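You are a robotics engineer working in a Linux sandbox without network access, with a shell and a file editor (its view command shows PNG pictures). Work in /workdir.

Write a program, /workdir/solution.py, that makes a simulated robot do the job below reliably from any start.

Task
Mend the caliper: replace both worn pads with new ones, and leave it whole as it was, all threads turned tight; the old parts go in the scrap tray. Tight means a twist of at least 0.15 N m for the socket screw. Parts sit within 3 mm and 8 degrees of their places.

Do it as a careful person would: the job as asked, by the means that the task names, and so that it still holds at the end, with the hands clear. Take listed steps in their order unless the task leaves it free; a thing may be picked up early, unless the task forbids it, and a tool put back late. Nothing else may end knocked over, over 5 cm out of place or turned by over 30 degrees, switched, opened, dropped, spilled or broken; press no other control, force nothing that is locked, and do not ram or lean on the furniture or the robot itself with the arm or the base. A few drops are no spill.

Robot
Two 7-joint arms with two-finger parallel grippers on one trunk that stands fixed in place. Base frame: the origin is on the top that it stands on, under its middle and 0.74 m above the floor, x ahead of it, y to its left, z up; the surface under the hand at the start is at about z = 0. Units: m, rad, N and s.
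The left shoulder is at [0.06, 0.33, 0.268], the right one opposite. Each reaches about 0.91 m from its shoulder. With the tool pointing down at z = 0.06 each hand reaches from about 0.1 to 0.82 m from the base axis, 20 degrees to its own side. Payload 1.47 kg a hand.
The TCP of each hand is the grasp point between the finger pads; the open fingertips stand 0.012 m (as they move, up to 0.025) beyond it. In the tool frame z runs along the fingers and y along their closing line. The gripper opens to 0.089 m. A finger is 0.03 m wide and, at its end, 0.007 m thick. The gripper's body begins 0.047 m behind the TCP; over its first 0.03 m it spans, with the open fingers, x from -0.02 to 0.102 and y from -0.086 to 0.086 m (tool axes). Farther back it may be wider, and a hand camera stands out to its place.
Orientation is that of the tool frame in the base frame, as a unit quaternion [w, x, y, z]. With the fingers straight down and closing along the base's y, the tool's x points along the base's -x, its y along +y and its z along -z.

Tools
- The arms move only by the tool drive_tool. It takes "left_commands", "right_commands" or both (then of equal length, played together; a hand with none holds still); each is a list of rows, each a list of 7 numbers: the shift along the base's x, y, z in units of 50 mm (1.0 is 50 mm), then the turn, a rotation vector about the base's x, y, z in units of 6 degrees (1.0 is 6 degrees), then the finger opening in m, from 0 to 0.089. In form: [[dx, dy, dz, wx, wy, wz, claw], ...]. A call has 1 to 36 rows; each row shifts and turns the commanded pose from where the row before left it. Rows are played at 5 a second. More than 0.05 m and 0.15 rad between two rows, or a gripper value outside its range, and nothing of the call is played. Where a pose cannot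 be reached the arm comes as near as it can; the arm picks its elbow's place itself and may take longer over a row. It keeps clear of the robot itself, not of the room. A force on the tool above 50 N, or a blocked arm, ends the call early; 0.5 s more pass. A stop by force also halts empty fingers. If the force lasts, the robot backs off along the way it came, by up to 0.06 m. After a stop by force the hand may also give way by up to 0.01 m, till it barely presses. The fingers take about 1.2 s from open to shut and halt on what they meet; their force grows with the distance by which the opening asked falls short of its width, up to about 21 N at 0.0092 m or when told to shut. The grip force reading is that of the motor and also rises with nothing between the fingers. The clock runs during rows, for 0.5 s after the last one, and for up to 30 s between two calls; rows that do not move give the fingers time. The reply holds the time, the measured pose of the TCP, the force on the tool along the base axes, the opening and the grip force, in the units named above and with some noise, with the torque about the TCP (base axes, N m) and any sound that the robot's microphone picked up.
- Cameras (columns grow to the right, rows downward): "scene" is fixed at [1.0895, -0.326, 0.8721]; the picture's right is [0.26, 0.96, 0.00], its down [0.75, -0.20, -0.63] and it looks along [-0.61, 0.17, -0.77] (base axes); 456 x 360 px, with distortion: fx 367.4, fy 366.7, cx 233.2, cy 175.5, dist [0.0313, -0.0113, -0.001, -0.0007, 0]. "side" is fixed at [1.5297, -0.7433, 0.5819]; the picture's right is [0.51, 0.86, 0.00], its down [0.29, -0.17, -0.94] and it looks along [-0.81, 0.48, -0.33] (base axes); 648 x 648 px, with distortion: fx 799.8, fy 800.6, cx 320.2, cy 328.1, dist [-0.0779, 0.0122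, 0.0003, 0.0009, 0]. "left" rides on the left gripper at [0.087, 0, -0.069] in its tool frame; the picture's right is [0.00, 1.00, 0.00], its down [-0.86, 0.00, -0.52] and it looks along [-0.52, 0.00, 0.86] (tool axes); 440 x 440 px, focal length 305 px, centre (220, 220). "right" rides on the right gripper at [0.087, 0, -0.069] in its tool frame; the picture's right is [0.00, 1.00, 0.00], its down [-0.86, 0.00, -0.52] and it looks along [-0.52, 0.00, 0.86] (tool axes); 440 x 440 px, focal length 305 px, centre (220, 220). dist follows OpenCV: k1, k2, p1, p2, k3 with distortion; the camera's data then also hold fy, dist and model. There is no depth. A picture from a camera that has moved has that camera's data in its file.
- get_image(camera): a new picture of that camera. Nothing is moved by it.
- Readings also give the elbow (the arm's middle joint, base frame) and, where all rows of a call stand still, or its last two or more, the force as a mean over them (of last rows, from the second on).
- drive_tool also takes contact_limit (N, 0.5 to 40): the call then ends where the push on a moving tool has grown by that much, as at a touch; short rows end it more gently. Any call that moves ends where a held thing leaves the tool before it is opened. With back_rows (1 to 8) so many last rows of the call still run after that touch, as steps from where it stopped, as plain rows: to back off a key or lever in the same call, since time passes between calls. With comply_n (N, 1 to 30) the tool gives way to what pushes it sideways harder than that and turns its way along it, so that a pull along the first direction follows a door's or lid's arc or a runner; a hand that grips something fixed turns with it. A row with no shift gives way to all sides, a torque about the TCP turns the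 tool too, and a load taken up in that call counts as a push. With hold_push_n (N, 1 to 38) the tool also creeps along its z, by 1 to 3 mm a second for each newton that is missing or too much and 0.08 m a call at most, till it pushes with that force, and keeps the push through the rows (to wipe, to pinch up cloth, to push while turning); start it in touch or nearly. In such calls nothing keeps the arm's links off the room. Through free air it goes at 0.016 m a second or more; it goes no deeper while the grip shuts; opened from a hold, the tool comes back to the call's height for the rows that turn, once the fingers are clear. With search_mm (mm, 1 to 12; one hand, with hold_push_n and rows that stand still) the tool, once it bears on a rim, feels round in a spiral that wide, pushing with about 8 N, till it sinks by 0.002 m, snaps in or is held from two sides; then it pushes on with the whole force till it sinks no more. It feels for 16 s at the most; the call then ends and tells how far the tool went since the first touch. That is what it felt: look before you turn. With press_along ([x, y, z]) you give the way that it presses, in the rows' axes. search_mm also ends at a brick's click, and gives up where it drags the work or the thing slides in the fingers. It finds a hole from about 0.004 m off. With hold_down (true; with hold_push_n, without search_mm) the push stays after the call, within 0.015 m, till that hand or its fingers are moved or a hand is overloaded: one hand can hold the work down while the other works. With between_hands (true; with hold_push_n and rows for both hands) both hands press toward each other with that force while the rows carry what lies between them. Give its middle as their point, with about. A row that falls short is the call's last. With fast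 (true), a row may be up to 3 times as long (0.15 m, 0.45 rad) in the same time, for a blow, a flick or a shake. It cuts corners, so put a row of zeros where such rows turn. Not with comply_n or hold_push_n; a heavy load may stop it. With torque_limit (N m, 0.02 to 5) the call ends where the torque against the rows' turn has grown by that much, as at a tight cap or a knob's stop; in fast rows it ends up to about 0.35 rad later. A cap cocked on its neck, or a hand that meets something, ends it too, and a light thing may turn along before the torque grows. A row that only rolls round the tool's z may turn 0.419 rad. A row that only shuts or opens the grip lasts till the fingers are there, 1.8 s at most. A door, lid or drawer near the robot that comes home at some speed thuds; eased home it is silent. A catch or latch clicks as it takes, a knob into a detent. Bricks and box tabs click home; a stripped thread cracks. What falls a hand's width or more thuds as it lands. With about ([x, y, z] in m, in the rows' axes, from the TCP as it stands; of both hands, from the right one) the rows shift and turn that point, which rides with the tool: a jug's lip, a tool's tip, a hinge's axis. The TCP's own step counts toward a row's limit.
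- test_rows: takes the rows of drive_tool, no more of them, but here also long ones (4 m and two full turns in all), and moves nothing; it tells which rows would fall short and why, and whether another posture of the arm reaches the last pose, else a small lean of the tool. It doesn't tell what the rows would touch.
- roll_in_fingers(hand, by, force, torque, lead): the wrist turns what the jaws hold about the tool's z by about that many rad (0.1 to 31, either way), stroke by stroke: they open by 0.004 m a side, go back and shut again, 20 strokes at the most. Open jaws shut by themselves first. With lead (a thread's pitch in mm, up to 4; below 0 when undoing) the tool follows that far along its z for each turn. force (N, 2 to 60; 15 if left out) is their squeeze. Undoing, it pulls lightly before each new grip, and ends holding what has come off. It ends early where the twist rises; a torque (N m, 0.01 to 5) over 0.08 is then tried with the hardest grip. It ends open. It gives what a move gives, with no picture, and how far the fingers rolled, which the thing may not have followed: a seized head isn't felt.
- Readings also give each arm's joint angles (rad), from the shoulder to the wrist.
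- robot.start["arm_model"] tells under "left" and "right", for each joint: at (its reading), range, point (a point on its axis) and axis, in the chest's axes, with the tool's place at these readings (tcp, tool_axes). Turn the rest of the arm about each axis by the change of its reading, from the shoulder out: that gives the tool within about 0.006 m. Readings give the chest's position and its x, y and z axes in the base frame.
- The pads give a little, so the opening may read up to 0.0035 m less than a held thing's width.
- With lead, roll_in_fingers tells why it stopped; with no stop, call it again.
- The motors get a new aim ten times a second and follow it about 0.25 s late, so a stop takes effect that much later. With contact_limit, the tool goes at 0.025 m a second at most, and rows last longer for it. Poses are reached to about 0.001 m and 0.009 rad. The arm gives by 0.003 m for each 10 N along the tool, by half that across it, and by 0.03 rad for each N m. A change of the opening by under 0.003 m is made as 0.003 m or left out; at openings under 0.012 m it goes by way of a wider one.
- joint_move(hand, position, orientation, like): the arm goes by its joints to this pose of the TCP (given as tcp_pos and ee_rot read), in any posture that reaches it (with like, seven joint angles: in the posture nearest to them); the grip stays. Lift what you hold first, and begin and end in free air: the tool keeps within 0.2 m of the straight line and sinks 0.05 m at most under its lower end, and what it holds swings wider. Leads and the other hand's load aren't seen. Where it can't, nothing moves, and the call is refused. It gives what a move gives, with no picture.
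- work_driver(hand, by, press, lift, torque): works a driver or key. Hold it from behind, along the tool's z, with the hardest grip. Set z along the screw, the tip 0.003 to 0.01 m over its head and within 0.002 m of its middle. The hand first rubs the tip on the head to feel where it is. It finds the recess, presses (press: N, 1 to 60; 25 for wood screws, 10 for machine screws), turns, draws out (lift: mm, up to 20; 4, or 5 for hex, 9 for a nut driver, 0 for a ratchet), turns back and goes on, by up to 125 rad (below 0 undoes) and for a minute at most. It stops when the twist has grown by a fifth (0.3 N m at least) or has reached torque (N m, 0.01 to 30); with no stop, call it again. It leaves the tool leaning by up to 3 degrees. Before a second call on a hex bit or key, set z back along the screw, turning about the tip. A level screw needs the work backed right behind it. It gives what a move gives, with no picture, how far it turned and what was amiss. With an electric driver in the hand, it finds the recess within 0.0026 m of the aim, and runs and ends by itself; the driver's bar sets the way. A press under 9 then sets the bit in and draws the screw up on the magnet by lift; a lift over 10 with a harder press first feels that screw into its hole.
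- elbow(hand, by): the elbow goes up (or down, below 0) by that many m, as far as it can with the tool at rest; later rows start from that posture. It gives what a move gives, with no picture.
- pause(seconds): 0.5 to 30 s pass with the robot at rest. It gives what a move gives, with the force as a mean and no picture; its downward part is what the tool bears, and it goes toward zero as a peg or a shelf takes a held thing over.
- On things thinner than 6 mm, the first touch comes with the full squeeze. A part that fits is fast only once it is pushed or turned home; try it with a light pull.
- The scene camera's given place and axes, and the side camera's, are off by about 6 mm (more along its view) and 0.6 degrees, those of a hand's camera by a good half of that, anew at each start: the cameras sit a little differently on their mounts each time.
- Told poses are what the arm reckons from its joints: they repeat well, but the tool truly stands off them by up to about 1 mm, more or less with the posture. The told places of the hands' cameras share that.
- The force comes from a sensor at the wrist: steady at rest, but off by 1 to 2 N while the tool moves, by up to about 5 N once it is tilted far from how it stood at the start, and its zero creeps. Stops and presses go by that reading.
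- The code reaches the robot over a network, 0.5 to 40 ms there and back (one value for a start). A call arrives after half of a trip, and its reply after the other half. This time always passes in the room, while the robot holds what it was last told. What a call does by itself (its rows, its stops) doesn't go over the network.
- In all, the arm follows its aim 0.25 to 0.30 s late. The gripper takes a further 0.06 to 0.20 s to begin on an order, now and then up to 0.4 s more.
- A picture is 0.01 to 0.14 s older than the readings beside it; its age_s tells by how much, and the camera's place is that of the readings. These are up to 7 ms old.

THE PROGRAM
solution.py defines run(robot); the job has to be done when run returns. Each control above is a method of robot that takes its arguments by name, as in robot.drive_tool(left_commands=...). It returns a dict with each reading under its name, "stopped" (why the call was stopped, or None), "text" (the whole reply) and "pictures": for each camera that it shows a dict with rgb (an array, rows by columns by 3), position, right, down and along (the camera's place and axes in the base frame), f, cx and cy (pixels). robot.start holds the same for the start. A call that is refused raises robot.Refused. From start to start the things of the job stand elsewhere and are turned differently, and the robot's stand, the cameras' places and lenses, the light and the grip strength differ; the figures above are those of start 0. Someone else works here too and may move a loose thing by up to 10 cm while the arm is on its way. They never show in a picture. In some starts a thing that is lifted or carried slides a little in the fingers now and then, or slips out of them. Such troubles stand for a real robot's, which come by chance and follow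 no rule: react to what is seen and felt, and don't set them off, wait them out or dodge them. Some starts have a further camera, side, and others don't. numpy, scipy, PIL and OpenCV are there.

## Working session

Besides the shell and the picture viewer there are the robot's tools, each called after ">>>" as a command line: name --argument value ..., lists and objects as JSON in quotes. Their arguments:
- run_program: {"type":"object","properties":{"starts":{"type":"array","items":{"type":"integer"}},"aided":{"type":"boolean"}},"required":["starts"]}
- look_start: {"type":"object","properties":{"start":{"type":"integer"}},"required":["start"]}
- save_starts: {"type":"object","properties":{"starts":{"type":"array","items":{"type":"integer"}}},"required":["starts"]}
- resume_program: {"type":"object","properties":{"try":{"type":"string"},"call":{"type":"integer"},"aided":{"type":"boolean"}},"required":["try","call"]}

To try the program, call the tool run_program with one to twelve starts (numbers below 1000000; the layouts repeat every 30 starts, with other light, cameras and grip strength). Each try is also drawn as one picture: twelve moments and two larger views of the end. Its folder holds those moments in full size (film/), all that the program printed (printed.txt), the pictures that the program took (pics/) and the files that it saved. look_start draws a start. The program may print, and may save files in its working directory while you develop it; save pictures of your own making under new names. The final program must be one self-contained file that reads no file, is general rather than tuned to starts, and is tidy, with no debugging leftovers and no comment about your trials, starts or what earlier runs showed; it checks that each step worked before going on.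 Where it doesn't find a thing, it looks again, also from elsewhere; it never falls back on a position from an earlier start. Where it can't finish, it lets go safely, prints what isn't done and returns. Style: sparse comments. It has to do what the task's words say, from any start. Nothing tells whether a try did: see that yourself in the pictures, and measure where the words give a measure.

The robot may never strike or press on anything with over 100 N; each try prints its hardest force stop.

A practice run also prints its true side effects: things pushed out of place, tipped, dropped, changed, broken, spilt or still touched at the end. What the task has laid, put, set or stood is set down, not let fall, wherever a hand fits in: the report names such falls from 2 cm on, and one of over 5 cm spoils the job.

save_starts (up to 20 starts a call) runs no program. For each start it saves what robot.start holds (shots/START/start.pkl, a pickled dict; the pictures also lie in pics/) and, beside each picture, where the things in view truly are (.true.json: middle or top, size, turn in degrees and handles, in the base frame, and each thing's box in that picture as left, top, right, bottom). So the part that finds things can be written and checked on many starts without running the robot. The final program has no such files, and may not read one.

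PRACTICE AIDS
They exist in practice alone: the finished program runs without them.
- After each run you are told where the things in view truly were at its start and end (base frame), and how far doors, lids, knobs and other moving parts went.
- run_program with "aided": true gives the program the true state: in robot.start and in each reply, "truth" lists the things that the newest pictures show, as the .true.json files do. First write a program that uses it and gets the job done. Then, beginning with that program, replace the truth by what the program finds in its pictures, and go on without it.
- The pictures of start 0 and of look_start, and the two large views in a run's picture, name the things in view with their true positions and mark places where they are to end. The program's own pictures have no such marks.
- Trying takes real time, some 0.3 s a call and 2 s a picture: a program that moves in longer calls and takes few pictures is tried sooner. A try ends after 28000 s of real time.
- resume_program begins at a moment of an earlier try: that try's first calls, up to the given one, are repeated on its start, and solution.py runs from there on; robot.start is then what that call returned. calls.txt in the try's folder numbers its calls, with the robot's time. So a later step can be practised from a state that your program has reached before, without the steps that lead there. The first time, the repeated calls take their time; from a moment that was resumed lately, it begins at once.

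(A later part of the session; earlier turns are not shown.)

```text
truly, at the end (base frame, m): new brake pad middle [0.453, -0.083, 0.039], turned 47.0 degrees; pad spring middle [0.583, 0.125, 0.099], turned 45.0 degrees; new brake pad middle [0.419, -0.05, 0.04], turned 47.0 degrees; pad spring middle [0.549, 0.159, 0.099], turned 45.0 degrees; retaining bar middle [0.566, 0.142, 0.119], turned 45.0 degrees; socket screw middle [0.607, 0.101, 0.114], turned 45.0 degrees; socket screw middle [0.525, 0.183, 0.114], turned 45.0 degrees; worn pad middle [0.581, 0.126, 0.072], turned 45.0 degrees; worn pad middle [0.55, 0.157, 0.072], turned -135.0 degrees; scrap tray top [0.733, 0.486, 0.004], turned 55.0 degrees; pad holder middle [0.438, -0.068, 0.013], turned 47.0 degrees; hex key middle [0.275, 0.039, 0.054], turned 109.0 degrees; key holder middle [0.308, 0.05, 0.018], turned 19.0 degrees; brake caliper middle [0.566, 0.142, 0.072], turned 45.0 degrees
                                                                                                                                                                                                                                                                                                                                                                                                                                                                                                                                                                                                                                                                                                                                                                                                                                                                                                                                                                                                                                                                                                                                                                                                                                                                                                                                                                                                                                                                             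                                                                                                                                                                                                                                                                                                                                                                                                                                                                                                                                                                                                                                                                                                                                                                                                                                                                                                                                                                                                                                                                                                         EXPERIMENT OK

start 76: the program ran to its end; ended at 82 s after 57 calls; force stops 0; side effects: none; picture: runs/020_start76/film.png
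truly, at the start (base frame, m): new brake pad middle [0.275, -0.014, 0.04], turned 42.0 degrees; pad spring middle [0.512, 0.195, 0.099], turned 45.0 degrees; new brake pad middle [0.242, 0.022, 0.04], turned 42.0 degrees; pad spring middle [0.478, 0.229, 0.099], turned 45.0 degrees; retaining bar middle [0.495, 0.212, 0.119], turned 45.0 degrees; socket screw middle [0.536, 0.171, 0.114], turned 45.0 degrees; socket screw middle [0.454, 0.253, 0.114], turned 45.0 degrees; worn pad middle [0.511, 0.196, 0.072], turned 45.0 degrees; worn pad middle [0.479, 0.228, 0.072], turned -135.0 degrees; scrap tray top [0.635, 0.504, 0.004], turned 79.0 degrees; brake caliper middle [0.495, 0.212, 0.072], turned 45.0 degrees; pad holder middle [0.26, 0.003, 0.013], turned 42.0 degrees; hex key middle [0.186, 0.172, 0.054], turned 171.0 degrees; leaflet middle [0.305, 0.529, 0.133], turned 40.0 degrees; key holder middle [0.191, 0.207, 0.018], turned 81.0 degrees
truly, at the end (base frame, m): new brake pad middle [0.274, -0.013, 0.039], turned 42.0 degrees; pad spring middle [0.512, 0.195, 0.099], turned 45.0 degrees; new brake pad middle [0.242, 0.023, 0.04], turned 42.0 degrees; pad spring middle [0.478, 0.229, 0.099], turned 45.0 degrees; retaining bar middle [0.495, 0.212, 0.119], turned 45.0 degrees; socket screw middle [0.536, 0.171, 0.114], turned 45.0 degrees; socket screw middle [0.454, 0.253, 0.114], turned 45.0 degrees; worn pad middle [0.511, 0.196, 0.072], turned 45.0 degrees; worn pad middle [0.479, 0.228, 0.072], turned -135.0 degrees; scrap tray top [0.635, 0.504, 0.004], turned 79.0 degrees; pad holder middle [0.26, 0.003, 0.013], turned 42.0 degrees; hex key middle [0.185, 0.172, 0.054], turned 170.0 degrees; key holder middle [0.191, 0.207, 0.018], turned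 80.0 degrees; brake caliper middle [0.495, 0.212, 0.072], turned 45.0 degrees
                                                                                                                                                                                                                                                                                                                                                                                                                                                                                                                                                                                                                                                                                                                                                                                                                                                                                                                                                                                                                                                                                                                                                                                                                                                                                                                                                                                                                                                                                                                                                                                                                                                                                                                                                                                                                                                                                                                                                                                                                                                                                                                                                                                                                                                                                                                                                                                                                 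                                                                                                                                                                     EXPERIMENT OK

start 68: the program ran to its end; ended at 54 s after 37 calls; force stops 0; side effects: none; picture: runs/020_start68/film.png
truly, at the start (base frame, m): new brake pad middle [0.806, -0.334, 0.04], turned 167.0 degrees; pad spring middle [0.583, -0.124, 0.099], turned 135.0 degrees; new brake pad middle [0.795, -0.382, 0.04], turned 167.0 degrees; pad spring middle [0.549, -0.158, 0.099], turned 135.0 degrees; retaining bar middle [0.566, -0.141, 0.119], turned 135.0 degrees; socket screw middle [0.607, -0.1, 0.114], turned 135.0 degrees; socket screw middle [0.525, -0.182, 0.114], turned 135.0 degrees; worn pad middle [0.582, -0.125, 0.072], turned 135.0 degrees; worn pad middle [0.55, -0.157, 0.072], turned -45.0 degrees; scrap tray top [0.344, -0.03, 0.004], turned 170.0 degrees; leaflet middle [0.393, -0.462, 0.133], turned 141.0 degrees; hex key middle [0.637, -0.441, 0.054], turned -123.0 degrees; key holder middle [0.608, -0.422, 0.018], turned 147.0 degrees; brake caliper middle [0.566, -0.141, 0.072], turned 135.0 degrees; scrap tray middle [0.344, -0.03, 0.015], turned 170.0 degrees; pad holder middle [0.801, -0.356, 0.013], turned 167.0 degrees
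truly, at the end (base frame, m): new brake pad middle [0.806, -0.334, 0.04], turned 167.0 degrees; pad spring middle [0.583, -0.124, 0.099], turned 135.0 degrees; new brake pad middle [0.795, -0.382, 0.04], turned 167.0 degrees; pad spring middle [0.549, -0.158, 0.099], turned 135.0 degrees; retaining bar middle [0.566, -0.141, 0.119], turned 135.0 degrees; socket screw middle [0.607, -0.1, 0.114], turned 135.0 degrees; socket screw middle [0.525, -0.182, 0.114], turned 135.0 degrees; worn pad middle [0.582, -0.125, 0.072], turned 135.0 degrees; worn pad middle [0.55, -0.157, 0.072], turned -45.0 degrees; scrap tray top [0.344, -0.03, 0.004], turned 170.0 degrees; hex key middle [0.635, -0.439, 0.054], turned -123.0 degrees; key holder middle [0.607, -0.422, 0.018], turned 147.0 degrees; pad holder middle [0.801, -0.356, 0.013], turned 167.0 degrees; leaflet middle [0.393, -0.462, 0.133], turned 141.0 degrees; brake caliper middle [0.566, -0.141, 0.072], turned 135.0 degrees
[15 21s] STATE 0
[15 21s] EST caliper [ 0.5657 -0.142   0.    ] 134.9206
[15 21s] EST leaflet [ 0.3873 -0.466   0.    ] 141.0
[15 21s] EST tray [ 0.35 -0.03  0.  ] 78.0
[15 21s] EST holder [ 0.604 -0.426  0.   ] 150.0
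[15 21s] EST rack [ 0.801 -0.361  0.   ] 165.0
[15 21s] take key 0.018 [ 0.  0. -1.] [ 0.6343 -0.4435  0.006 ]
[18 25s] locate holder 0.8894 [  3.1   3.8   0.2   0.3   0.8 -50.7]
[18 25s] inspect key 0.8537 [ 0.  -0.1  0.4 -2.7  0.9  1.7]
[20 26s] locate holder 0.8607 [ 0.   0.2 -0.7  1.2  0.7 -0.7]
[20 26s] inspect key 0.8519 [ 0.7  0.1 -0.2  1.4 -8.1 -1.9]
[22 30s] gripped 0.0179 [ 0.1 -0.2  0.7 -0.2  3.5 -4. ]
[26 38s] gauge key 0.8219 [ 0.7 -0.2 -0.2 -3.  -5.5 -1.1] 0.0179
[28 43s] gauge key 0.9041 [-0.6 -0.2  0.3 -3.   4.2  0.3] 0.0179
[28 43s] locate holder 0.886 [-0.4 -0.   0.2 -0.2  0.2 -2.4]
[30 50s]   <drive_tool> stopped in row 23 (right hand): TOUCH
[30 50s] lowered key -0.0 stopped in row 23 (right hand): TOUCHu [-0.2  0.2  0.5] [ 0.6  0.6 -0.   2.4 -0.9  1. ]
[31 50s] locate holder 0.8182 [ 0.2  0.1  0.3 -1.3  0.6  0.6]
Traceback (most recent call last):
  File "solution.py", line 1484, in run
    place = job.take(pad, lambda: [(0, caliper.pose @ seat) for seat in PAD_SEATS])
  File "solution.py", line 1008, in take
    raise Trouble(f'no grip suits the {part.name}')
<run_path>.Trouble: no grip suits the new pad 1

start 104: the program ran to its end; ended at 86 s after 56 calls; force stops 0; side effects: none; picture: runs/020_start104/film.png
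truly, at the start (base frame, m): new brake pad middle [0.748, -0.471, 0.04], turned 83.0 degrees; pad spring middle [0.724, -0.2, 0.099], turned 90.0 degrees; new brake pad middle [0.699, -0.465, 0.04], turned 83.0 degrees; pad spring middle [0.676, -0.2, 0.099], turned 90.0 degrees; retaining bar middle [0.7, -0.2, 0.119], turned 90.0 degrees; socket screw middle [0.758, -0.2, 0.114], turned 90.0 degrees; socket screw middle [0.642, -0.2, 0.114], turned 90.0 degrees; worn pad middle [0.722, -0.2, 0.072], turned 90.0 degrees; worn pad middle [0.678, -0.2, 0.072], turned -90.0 degrees; scrap tray top [0.673, 0.07, 0.004], turned 83.0 degrees; leaflet middle [0.42, -0.195, 0.133], turned 90.0 degrees; hex key middle [0.582, -0.505, 0.054], turned -166.0 degrees; key holder middle [0.573, -0.471, 0.018], turned 104.0 degrees
truly, at the end (base frame, m): new brake pad middle [0.746, -0.471, 0.039], turned 83.0 degrees; pad spring middle [0.724, -0.2, 0.099], turned 90.0 degrees; new brake pad middle [0.698, -0.465, 0.04], turned 83.0 degrees; pad spring middle [0.676, -0.2, 0.099], turned 90.0 degrees; retaining bar middle [0.7, -0.2, 0.119], turned 90.0 degrees; socket screw middle [0.758, -0.2, 0.114], turned 90.0 degrees; socket screw middle [0.642, -0.2, 0.114], turned 90.0 degrees; worn pad middle [0.722, -0.2, 0.072], turned 90.0 degrees; worn pad middle [0.678, -0.2, 0.072], turned -90.0 degrees; scrap tray top [0.673, 0.07, 0.004], turned 83.0 degrees; pad holder middle [0.725, -0.468, 0.013], turned 83.0 degrees; hex key middle [0.582, -0.504, 0.054], turned -166.0 degrees; key holder middle [0.573, -0.471, 0.018], turned 104.0 degrees; brake caliper middle [0.7, -0.2, 0.072], turned 90.0 degrees; leaflet middle [0.42, -0.195, 0.133], turned 90.0 degrees
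                                                                                                                                                                                                                                                                                                                                                                                                                                                                                                                                                                                                                                                                                                                                                                                                                                                                                                                                                                                                                                                                                                                                                                                                                                                                                                                                                                                                                                                                                                                                                                                                                                                                                                                                                                                                                                                                                                                                                                                                                                                                                                                                                                                                                                                                                                                                                                                                                                                                                                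                                                                                      EXPERIMENT OK

start 67: the program ran to its end; ended at 85 s after 67 calls; force stops 0; side effects: cal pad is still touched; cal pad does not stay where it was left; picture: runs/020_start67/film.png
truly, at the start (base frame, m): new brake pad middle [0.341, -0.011, 0.04], turned 66.0 degrees; pad spring middle [0.512, 0.195, 0.099], turned 45.0 degrees; new brake pad middle [0.297, 0.008, 0.04], turned 66.0 degrees; pad spring middle [0.478, 0.229, 0.099], turned 45.0 degrees; retaining bar middle [0.495, 0.212, 0.119], turned 45.0 degrees; socket screw middle [0.536, 0.171, 0.114], turned 45.0 degrees; socket screw middle [0.454, 0.253, 0.114], turned 45.0 degrees; worn pad middle [0.511, 0.196, 0.072], turned 45.0 degrees; worn pad middle [0.479, 0.228, 0.072], turned -135.0 degrees; scrap tray top [0.625, 0.466, 0.004], turned 74.0 degrees; brake caliper middle [0.495, 0.212, 0.072], turned 45.0 degrees; leaflet middle [0.31, 0.565, 0.133], turned 59.0 degrees; pad holder middle [0.321, -0.002, 0.013], turned 66.0 degrees; hex key middle [0.094, 0.114, 0.054], turned 117.0 degrees; key holder middle [0.125, 0.13, 0.018], turned 27.0 degrees
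truly, at the end (base frame, m): new brake pad middle [0.306, 0.003, 0.105], turned -114.0 degrees; pad spring middle [0.512, 0.195, 0.099], turned 45.0 degrees; new brake pad middle [0.299, 0.007, 0.04], turned 66.0 degrees; pad spring middle [0.478, 0.229, 0.099], turned 45.0 degrees; retaining bar middle [0.495, 0.212, 0.119], turned 45.0 degrees; socket screw middle [0.536, 0.171, 0.114], turned 45.0 degrees; socket screw middle [0.454, 0.253, 0.114], turned 45.0 degrees; worn pad middle [0.511, 0.196, 0.072], turned 45.0 degrees; worn pad middle [0.479, 0.228, 0.072], turned -135.0 degrees; scrap tray top [0.625, 0.466, 0.004], turned 74.0 degrees; pad holder middle [0.32, -0.002, 0.013], turned 66.0 degrees; hex key middle [0.094, 0.115, 0.054], turned 117.0 degrees; key holder middle [0.125, 0.131, 0.018], turned 27.0 degrees; brake caliper middle [0.495, 0.212, 0.072], turned 45.0 degrees
[18 23s] STATE 0
[18 23s] EST caliper [0.4952 0.2119 0.    ] 45.1574
[18 23s] EST leaflet [0.3067 0.574  0.    ] 57.0
[18 23s] EST tray [0.626  0.4646 0.    ] 75.0
[18 23s] EST holder [0.142 0.142 0.   ] 27.0
[18 23s] EST rack [ 0.32  -0.015  0.   ] -114.0
[18 23s] take key 0.018 [ 0.  0. -1.] [0.1108 0.1261 0.006 ]
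[21 28s] locate holder 0.2811 [-4.6 -5.5  0.1 -0.2  1.7 11.5]
[21 28s] searched holder 0.8406 [-16.5 -11.8   0.5  -0.1  -1.4  10. ]
[21 28s] inspect key 0.9035 [-0.3  0.1  0.1  1.1  2.7  2.4]
[23 29s] locate holder 0.801 [-0.   0.2 -0.2 -0.9 -2.   1.3]
[23 29s] inspect key 0.7685 [ -0.2  -1.   -0.3 -11.3   2.   -0.4]
[25 33s] gripped 0.0179 [-0.4  0.2  0.3  0.2  0.7 -0.4]
[29 40s] gauge wide 0.625 0.8 [ -0.1  -0.3   3.    0.2 -23.7   2.2]
[29 40s] gauge key 0.8 [ -0.1  -0.3   3.   -5.  -23.2   2.2] 0.0179
[29 40s] SLID
[31 44s] gauge key 0.8286 [ 0.3 -0.  -0.2 -1.8  2.4  1.7] 0.0179
[31 44s] locate holder 0.8018 [-0.3  0.2  0.1  0.1  0.9 -5.3]
[37 53s]   <drive_tool> stopped in row 19 (left hand): TOUCH
[37 53s] lowered key 0.0027 stopped in row 19 (left hand): TOUCHuc [-0.2  0.1  0.6] [ 0.6 -0.5  2.7  1.8  0.3  1.8]
[38 53s] locate holder 0.7312 [-0.   0.1  0.2  1.5  1.4  0.8]
[40 56s] take new pad 1 0.03 [ 0.  0. -1.] [0.4776 0.2287 0.0382]
[43 59s] locate rack 0.7605 [    0.6    12.2    -0.3    -0.8     0.1 -3135.9]
[43 59s] take new pad 1 0.03 [ 0.  0. -1.] [0.512  0.1944 0.0382]
[45 60s] locate rack 0.9205 [-0.4  0.5 -0.1 -0.2 -0.7 -0.3]
[45 60s] inspect new pad 1 0.8974 [ 0.4 -0.3 -0.  -5.  -8.   0.5]
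[47 61s] locate rack 0.7983 [ 0.  -0.1  0.5 -0.9 -2.3  0.5]
[47 61s] inspect new pad 1 0.7426 [ 0.3 -0.  -0.2 -1.7 -8.6 -0.6]
[52 68s] gripped 0.03 [-0.2 -0.2  0.3 -5.4 -1.3 -0.3]
[57 74s] gauge new pad 1 0.7234 [  0.7   0.6   0.6   6.3 -15.5   2.4] 0.03
[60 77s] gauge wide 0.6237 0.6344 [-0.6 -0.   0.1  2.5  7.3 -0.4]
[60 77s] gauge new pad 1 0.6237 [ 0.5  0.2  0.2  2.2 -8.5  0.5] 0.03
[60 77s] locate rack 0.785 [  -0.4    0.4    0.2    0.4   -0.7 3139.6]
Traceback (most recent call last):
  File "solution.py", line 1486, in run
    job.put(rack, PADS_IN_RACK[0], 0.03)
    ~~~~~~~^^^^^^^^^^^^^^^^^^^^^^^^^^^^^
  File "solution.py", line 1093, in put
    self.travel(raised(target @ inv(self.hold), entry + 0.012))
    ~~~~~~~~~~~^^^^^^^^^^^^^^^^^^^^^^^^^^^^^^^^^^^^^^^^^^^^^^^^
  File "solution.py", line 773, in travel
    raise Trouble('the arm fell short of its place')
<run_path>.Trouble: the arm fell short of its place
```

```bash
cd /workdir && ls && wc -l src/* && cat src/10_head.py src/20_shapes.py
```

```text
P0.pkl
base0.py
base1.py
build.py
dev.py
devtail.py
e1.py
e2.py
e3.py
e4.py
e5.py
ed.py
g1.py
g2.py
g3.py
g4.py
g5.py
g6.py
geo.py
lib.py
mock.py
mont.py
pics
runs
shots
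solution.py
src
src_v1
start0
summ.py
t1.py
t10.py
t11.py
t12.py
t13.py
t2.py
t3.py
t4.py
t5.py
t6.py
t7.py
t8.py
t9.py
v
  109 src/10_head.py
  150 src/20_shapes.py
  213 src/30_vision.py
  175 src/40_arm.py
  233 src/50_bench.py
  223 src/60_handling.py
  176 src/70_screws.py
  138 src/80_job.py
 1417 total
"""Replaces both brake pads of a caliper: screws, bar, springs and pads out, then all back in."""
import copy
import itertools
from collections import namedtuple
from contextlib import suppress
from functools import cached_property, partial

import cv2
import numpy as np
from scipy.optimize import least_squares
from scipy.spatial.transform import Rotation

X, Y, Z = np.eye(3)
MM = 0.001
rad = np.radians
norm = np.linalg.norm


# ---------------------------------------------------------------- poses

def turn(vector):
    return cv2.Rodrigues(np.asarray(vector, float))[0]


def turn_of(R):
    return Rotation.from_matrix(R[:3, :3]).as_rotvec()


def pose(p=(0, 0, 0), R=None):
    T = np.eye(4)
    T[:3, 3] = p
    if R is not None:
        T[:3, :3] = R
    return T


def spin(vector):
    return pose(R=turn(vector))


def flat(x, y, yaw, z=0.0):
    return pose((x, y, z), turn(Z * yaw))


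def inv(T):
    return pose(-T[:3, :3].T @ T[:3, 3], T[:3, :3].T)


def at(T, points):
    return np.asarray(points, float) @ T[:3, :3].T + T[:3, 3]


def yaw_of(T):
    return np.arctan2(T[1, 0], T[0, 0])


def wrap(angle):
    return (angle + np.pi) % (2 * np.pi) - np.pi


def nudged(T, twist):
    """T shifted by twist[:3] and turned by twist[3:] about its own origin, in the outer axes."""
    return pose(T[:3, 3] + twist[:3], turn(twist[3:]) @ T[:3, :3])


def gap_between(A, B):
    return np.r_[B[:3, 3] - A[:3, 3], turn_of(B[:3, :3] @ A[:3, :3].T)]


DOWN = np.diag([-1.0, 1.0, -1.0, 1.0])


def box(x0, x1, y0, y1, z0, z1):
    """A box from its bounds in mm, as (pose of its middle, half sizes)."""
    lo, hi = np.array([x0, y0, z0]) * MM, np.array([x1, y1, z1]) * MM
    return pose((lo + hi) / 2), np.abs(hi - lo) / 2


def placed(T, boxes):
    return [(T @ B, half) for B, half in boxes]


def grown(boxes, margin):
    return [(B, half + margin) for B, half in boxes]


def in_boxes(boxes, points):
    """The points in each box's own frame (box, axis, point), and the boxes' half sizes."""
    frames, halves = (np.array(column) for column in zip(*boxes))
    back = frames[:, :3, :3].transpose(0, 2, 1)
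    return back @ np.transpose(points) - back @ frames[:, :3, 3:], halves[..., None]


def clearance(balls, boxes):
    """The least gap between any of the balls (x, y, z, radius) and any of the boxes."""
    points, halves = in_boxes(boxes, balls[:, :3])
    d = np.abs(points) - halves
    return (norm(np.maximum(d, 0), axis=1) + np.minimum(d.max(1), 0) - balls[:, 3]).min()


def hidden(eye, points, boxes):
    """Which points lie behind one of the boxes, seen from eye."""
    local, halves = in_boxes(boxes, np.vstack([eye, points]))
    eye, rays = local[..., :1], local[..., 1:] - local[..., :1] + 1e-12
    halves = np.maximum(halves - 0.6 * MM, 0.1 * MM)
    a, b = (-halves - eye) / rays, (halves - eye) / rays
    near, far = np.minimum(a, b).max(1), np.maximum(a, b).min(1)
    return ((near < far) & (near < 1) & (far > 0)).any(0)


# ---------------------------------------------------------------- shapes (mm)

def line(a, b, count):
    """Points on a straight edge, each with the edge's direction."""
    a, b = np.array(a, float), np.array(b, float)
    along = (b - a) / norm(b - a)
    return np.c_[np.linspace(a + 1.2 * along, b - 1.2 * along, count), np.tile(along, (count, 1))]


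def outline(corners, counts):
    return np.vstack([line(a, b, n) for a, b, n in zip(corners, corners[1:], counts) if n])


def frame(x, y, z, nx, ny):
    return outline([(-x, -y, z), (x, -y, z), (x, y, z), (-x, y, z), (-x, -y, z)], (nx, ny, nx, ny))


def ring(x, y, z, radius, count=16):
    c, s = np.cos(np.arange(count) * 2 * np.pi / count), np.sin(np.arange(count) * 2 * np.pi / count)
    return np.c_[x + radius * c, y + radius * s, z + 0 * c, -s, c, 0 * c]


def mirrored(axes, *edges):
    edges = np.vstack(edges)
    for axis in axes:
        edges = np.vstack([edges, edges * np.tile(1 - 2 * np.eye(3)['xy'.index(axis)], 2)])
    return edges


def twinned(axes, *blocks):
    blocks = list(blocks)
    for k in (2 * 'xy'.index(axis) for axis in axes):
        blocks += [b[:k] + (-b[k + 1], -b[k]) + b[k + 2:] for b in blocks if b[k] != -b[k + 1]]
    return blocks


# bounds of hue (degrees), saturation and brightness against the bench's
TINTS = {
    'red': ((-8, 10), (0.42, 2), (0.15, 9)),
    'orange': ((13, 26), (0.55, 2), (0.5, 9)),
    'yellow': ((38, 56), (0.45, 2), (0.6, 9)),
    'wood': ((25, 37), (0.3, 0.65), (0.3, 9)),
    'brown': ((11, 25), (0.42, 0.75), (0.15, 1.05)),
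    'blue': ((212, 240), (0.35, 2), (0.12, 9)),
    'slate': ((195, 235), (0.08, 0.4), (0.15, 0.8)),
    'black': ((-99, 399), (-1, 0.3), (-1, 0.62)),
    'white': ((-99, 399), (-1, 0.14), (1.1, 9)),
}
TINT = {name: k for k, name in enumerate(TINTS)}


class Shape:
    """Boxes for clearance and hiding, sharp edges for fitting and coloured dots for searching."""

    def __init__(self, blocks, edges, pitch=8.0):
        self.boxes = [box(*b[:6]) for b in blocks]
        self.edges = np.vstack(edges) * [MM, MM, MM, 1, 1, 1]
        dots = [np.zeros((0, 4))]
        for b in (b for b in blocks if len(b) > 6):
            lo, hi = np.array(b[0:6:2], float), np.array(b[1:6:2], float)
            counts = np.maximum(np.round((hi - lo) / pitch), 1).astype(int)
            grid = [l + (h - l) * (np.arange(n) + 0.5) / n for l, h, n in zip(lo, hi, counts)]
            for axis, bound in itertools.product(range(3), (lo, hi)):
                face = grid[:axis] + [[bound[axis]]] + grid[axis + 1:]
                dots.append(list(itertools.product(*face, [TINT[b[6]]])))
        dots = np.vstack(dots)
        self.dots, self.tints = dots[:, :3] * MM, dots[:, 3].astype(int)

    def joined(self, other, T):
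        """This shape with another one standing at T in it."""
        both = copy.copy(self)
        both.boxes = self.boxes + placed(T, other.boxes)
        moved = np.c_[at(T, other.edges[:, :3]), other.edges[:, 3:] @ T[:3, :3].T]
        both.edges = np.vstack([self.edges, moved])
        both.dots, both.tints = np.vstack([self.dots, at(T, other.dots)]), np.r_[self.tints, other.tints]
        return both


def pad_shape(tint, lining):
    """Origin under the middle of the back plate; the lining faces +y."""
    plate = outline([(0, 2.5, 68), (15, 2.5, 68), (15, 2.5, 52), (52, 2.5, 52), (52, 2.5, 0), (0, 2.5, 0)],
                    (5, 4, 10, 12, 10))
    return Shape(
        [(-52, 52, -2.5, 2.5, 0, 52, tint), (-15, 15, -2.5, 2.5, 52, 68, tint), (-42, 42, 2.5, lining, 3, 49)],
        [mirrored('xy', plate),
         mirrored('x', outline([(1, lining, 49), (42.2, lining, 49), (42.2, lining, 3)], (8, 6)))], 5.0)


# x runs along the pads and y along the bar; the origin is on the bench
CALIPER = Shape(
    twinned('xy', (-127, 127, -80, 80, 0, 6, 'slate'), (-96, 96, -58, 58, 6, 36, 'slate'),
            (-81, 81, 30, 49, 30, 84.5, 'red'), (55, 81, -30, 30, 30, 84.5, 'red'),
            (20, 52, 49, 68, 42, 74, 'red'), (-17, 17, 45, 76, 45, 108.8, 'red'),
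            (14, 17, 45, 76, 108.8, 114.6), (-17, 17, 73, 76, 108.8, 114.6),
            (43.2, 54.6, -20.3, 20.3, 40, 85.3), (-43, 43, -9, 9, 30, 72), (66, 76, 33, 43, 84, 100)),
    [mirrored('x', outline([(43.2, -20.3, 85.3), (54.6, -20.3, 85.3), (54.6, 20.3, 85.3), (43.2, 20.3, 85.3),
                            (43.2, -20.3, 85.3)], (5, 14, 5, 14)), line((81.7, -36, 84.1), (81.7, 36, 84.1), 16)),
     mirrored('xy', line((20, 49.5, 84.1), (68, 49.5, 84.1), 10), line((17, 46, 114.6), (17, 74, 114.6), 10)),
     mirrored('y', line((-50, 29.7, 85.1), (50, 29.7, 85.1), 20), line((-13, 76, 114.6), (13, 76, 114.6), 10),
              ring(0, 58, 108.8, 4.7))], 14.0)
BAR = Shape(
    twinned('y', (-12, 12, -71, 71, 0, 11.3, 'black'), (-12, 12, -32, 32, 11.3, 19.5, 'black'),
            (-12, 12, 32, 37, 11.3, 15.4)),
    [mirrored('xy', outline([(0, 32.1, 19.5), (12, 32.1, 19.5), (12, 0, 19.5)], (4, 10)),
              outline([(0, 42, 11.3), (12, 42, 11.3), (12, 71, 11.3), (0, 71, 11.3)], (4, 8, 4)),
              outline([(12, 0, 0), (12, 71, 0), (0, 71, 0)], (12, 4)))])
SCREW = Shape([(-4.6, 4.6, -4.6, 4.6, 0, 8), (-3, 3, -3, 3, -20, 0)], [ring(0, 0, 8, 6.4, 20)])
SPRING = Shape(
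    twinned('x', (-17.6, 17.6, -5.2, 5.2, 16.4, 18), (16, 17.6, -5.2, 5.2, 0, 18), (17.6, 40, -6.6, 6.6, -0.4, 1.2)),
    [frame(17.6, 5.25, 18, 10, 4),
     mirrored('xy', outline([(17.6, 5.25, 18), (17.6, 5.25, 1.2), (17.6, 6.6, 1.2), (40.1, 6.6, 1.2), (40.1, 0, 1.2)],
                            (5, 0, 7, 3)))])
WORN_PAD, NEW_PAD = pad_shape('brown', 7.5), pad_shape('blue', 13.8)
# origin at the tip; the handle lies along x
KEY = Shape(
    [(-34.5, 34.5, -5, 5, 79, 90), (-31, 31, -8.8, 8.8, 79, 90, 'yellow'), (-31, 31, -5, 5, 75, 95, 'yellow'),
     (-2.6, 2.6, -2.6, 2.6, 0, 75)],
    [frame(31.3, 5.05, 95, 18, 6),
     mirrored('y', line((-31, 9, 90.4), (31, 9, 90.4), 16), line((-31, 9, 78.7), (31, 9, 78.7), 10),
              line((0, 3.25, 1), (0, 3.25, 60), 14)),
     mirrored('x', line((35, -5, 90.4), (35, 5, 90.4), 6), line((35, -5, 78.7), (35, 5, 78.7), 6),
              line((3, -2.3, 0), (3, 2.3, 0), 6))], 6.0)
HOLDER = Shape(
    [(-65.8, 65.8, -24.9, 24.9, 0, 35.8, 'wood')],
    [frame(65.9, 25, 35.8, 20, 10), frame(65.9, 25, 0, 12, 6),
     ring(-35, 0, 35.8, 5.1, 12), ring(11.4, 0, 35.8, 5.4, 12), ring(47.2, 0, 35.8, 5.4, 12)], 12.0)
RACK = Shape(
    twinned('xy', (-66, 66, 34.7, 48, 0, 25.8, 'wood'), (-66, 66, -14.7, 14.7, 0, 25.8, 'wood'),
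            (54.3, 66, 14.7, 34.7, 0, 25.8, 'wood'), (-66, 66, -48, 48, 0, 5.8)),
    [frame(66.1, 48.1, 25.8, 20, 16), frame(66.1, 48.1, 0, 12, 10),
     mirrored('y', frame(54.3, 10, 25.8, 14, 5) + [0, 24.7, 0, 0, 0, 0])], 12.0)
TRAY = Shape(
    twinned('xy', (-85, 85, -85, 85, 0, 4, 'orange'), (-85, 85, 80, 85, 4, 30, 'orange'),
            (80, 85, -80, 80, 4, 30, 'orange')),
    [frame(85, 85, 30, 20, 20), frame(85, 85, 0, 12, 12)], 22.0)
BOARD = Shape(
    [(-210, 210, 0, 4, 0, 302), (-190, -115, 0, 0, 158, 178, 'red'), (-75, 25, 0, 0, 25, 52, 'red'),
     (72, 88, 0, 0, 25, 95, 'red'), (165, 180, 0, 0, 25, 95, 'red'), (30, 200, 0, 0, 275, 295, 'white'),
     (-200, 200, 0, 0, 132, 148, 'white'), (42, 66, 0, 0, 10, 120, 'white'), (186, 206, 0, 0, 10, 120, 'white')],
    [outline([(-210, 0, 0), (210, 0, 0), (210, 0, 302), (-210, 0, 302), (-210, 0, 0)], (30, 24, 30, 24))], 14.0)
LEAFLET = Shape([(-210, 210, -92, 96, 0, 2), (-3, 3, -20, 80, 0, 120)], [np.zeros((0, 6))]).joined(
    BOARD, pose((0, -0.096, 0.003), turn(X * -0.524)))

BAR_SEAT = pose((0, 0, 0.109))
SCREWS_IN_BAR = [pose((0, s * 0.058, 0.011)) for s in (-1, 1)]
SPRING_SEATS = [pose((0, s * 0.0241, 0.09)) for s in (-1, 1)]
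PAD_SEATS = [flat(0, -0.0243, 0, 0.038), flat(0, 0.0243, np.pi, 0.038)]
PADS_IN_RACK = [pose((0, s * 0.0247 - 0.00625, 0.0058), turn(X * -0.075)) for s in (-1, 1)]
KEY_IN_HOLDER = flat(-0.035, 0, np.pi / 2, 0.006)
```

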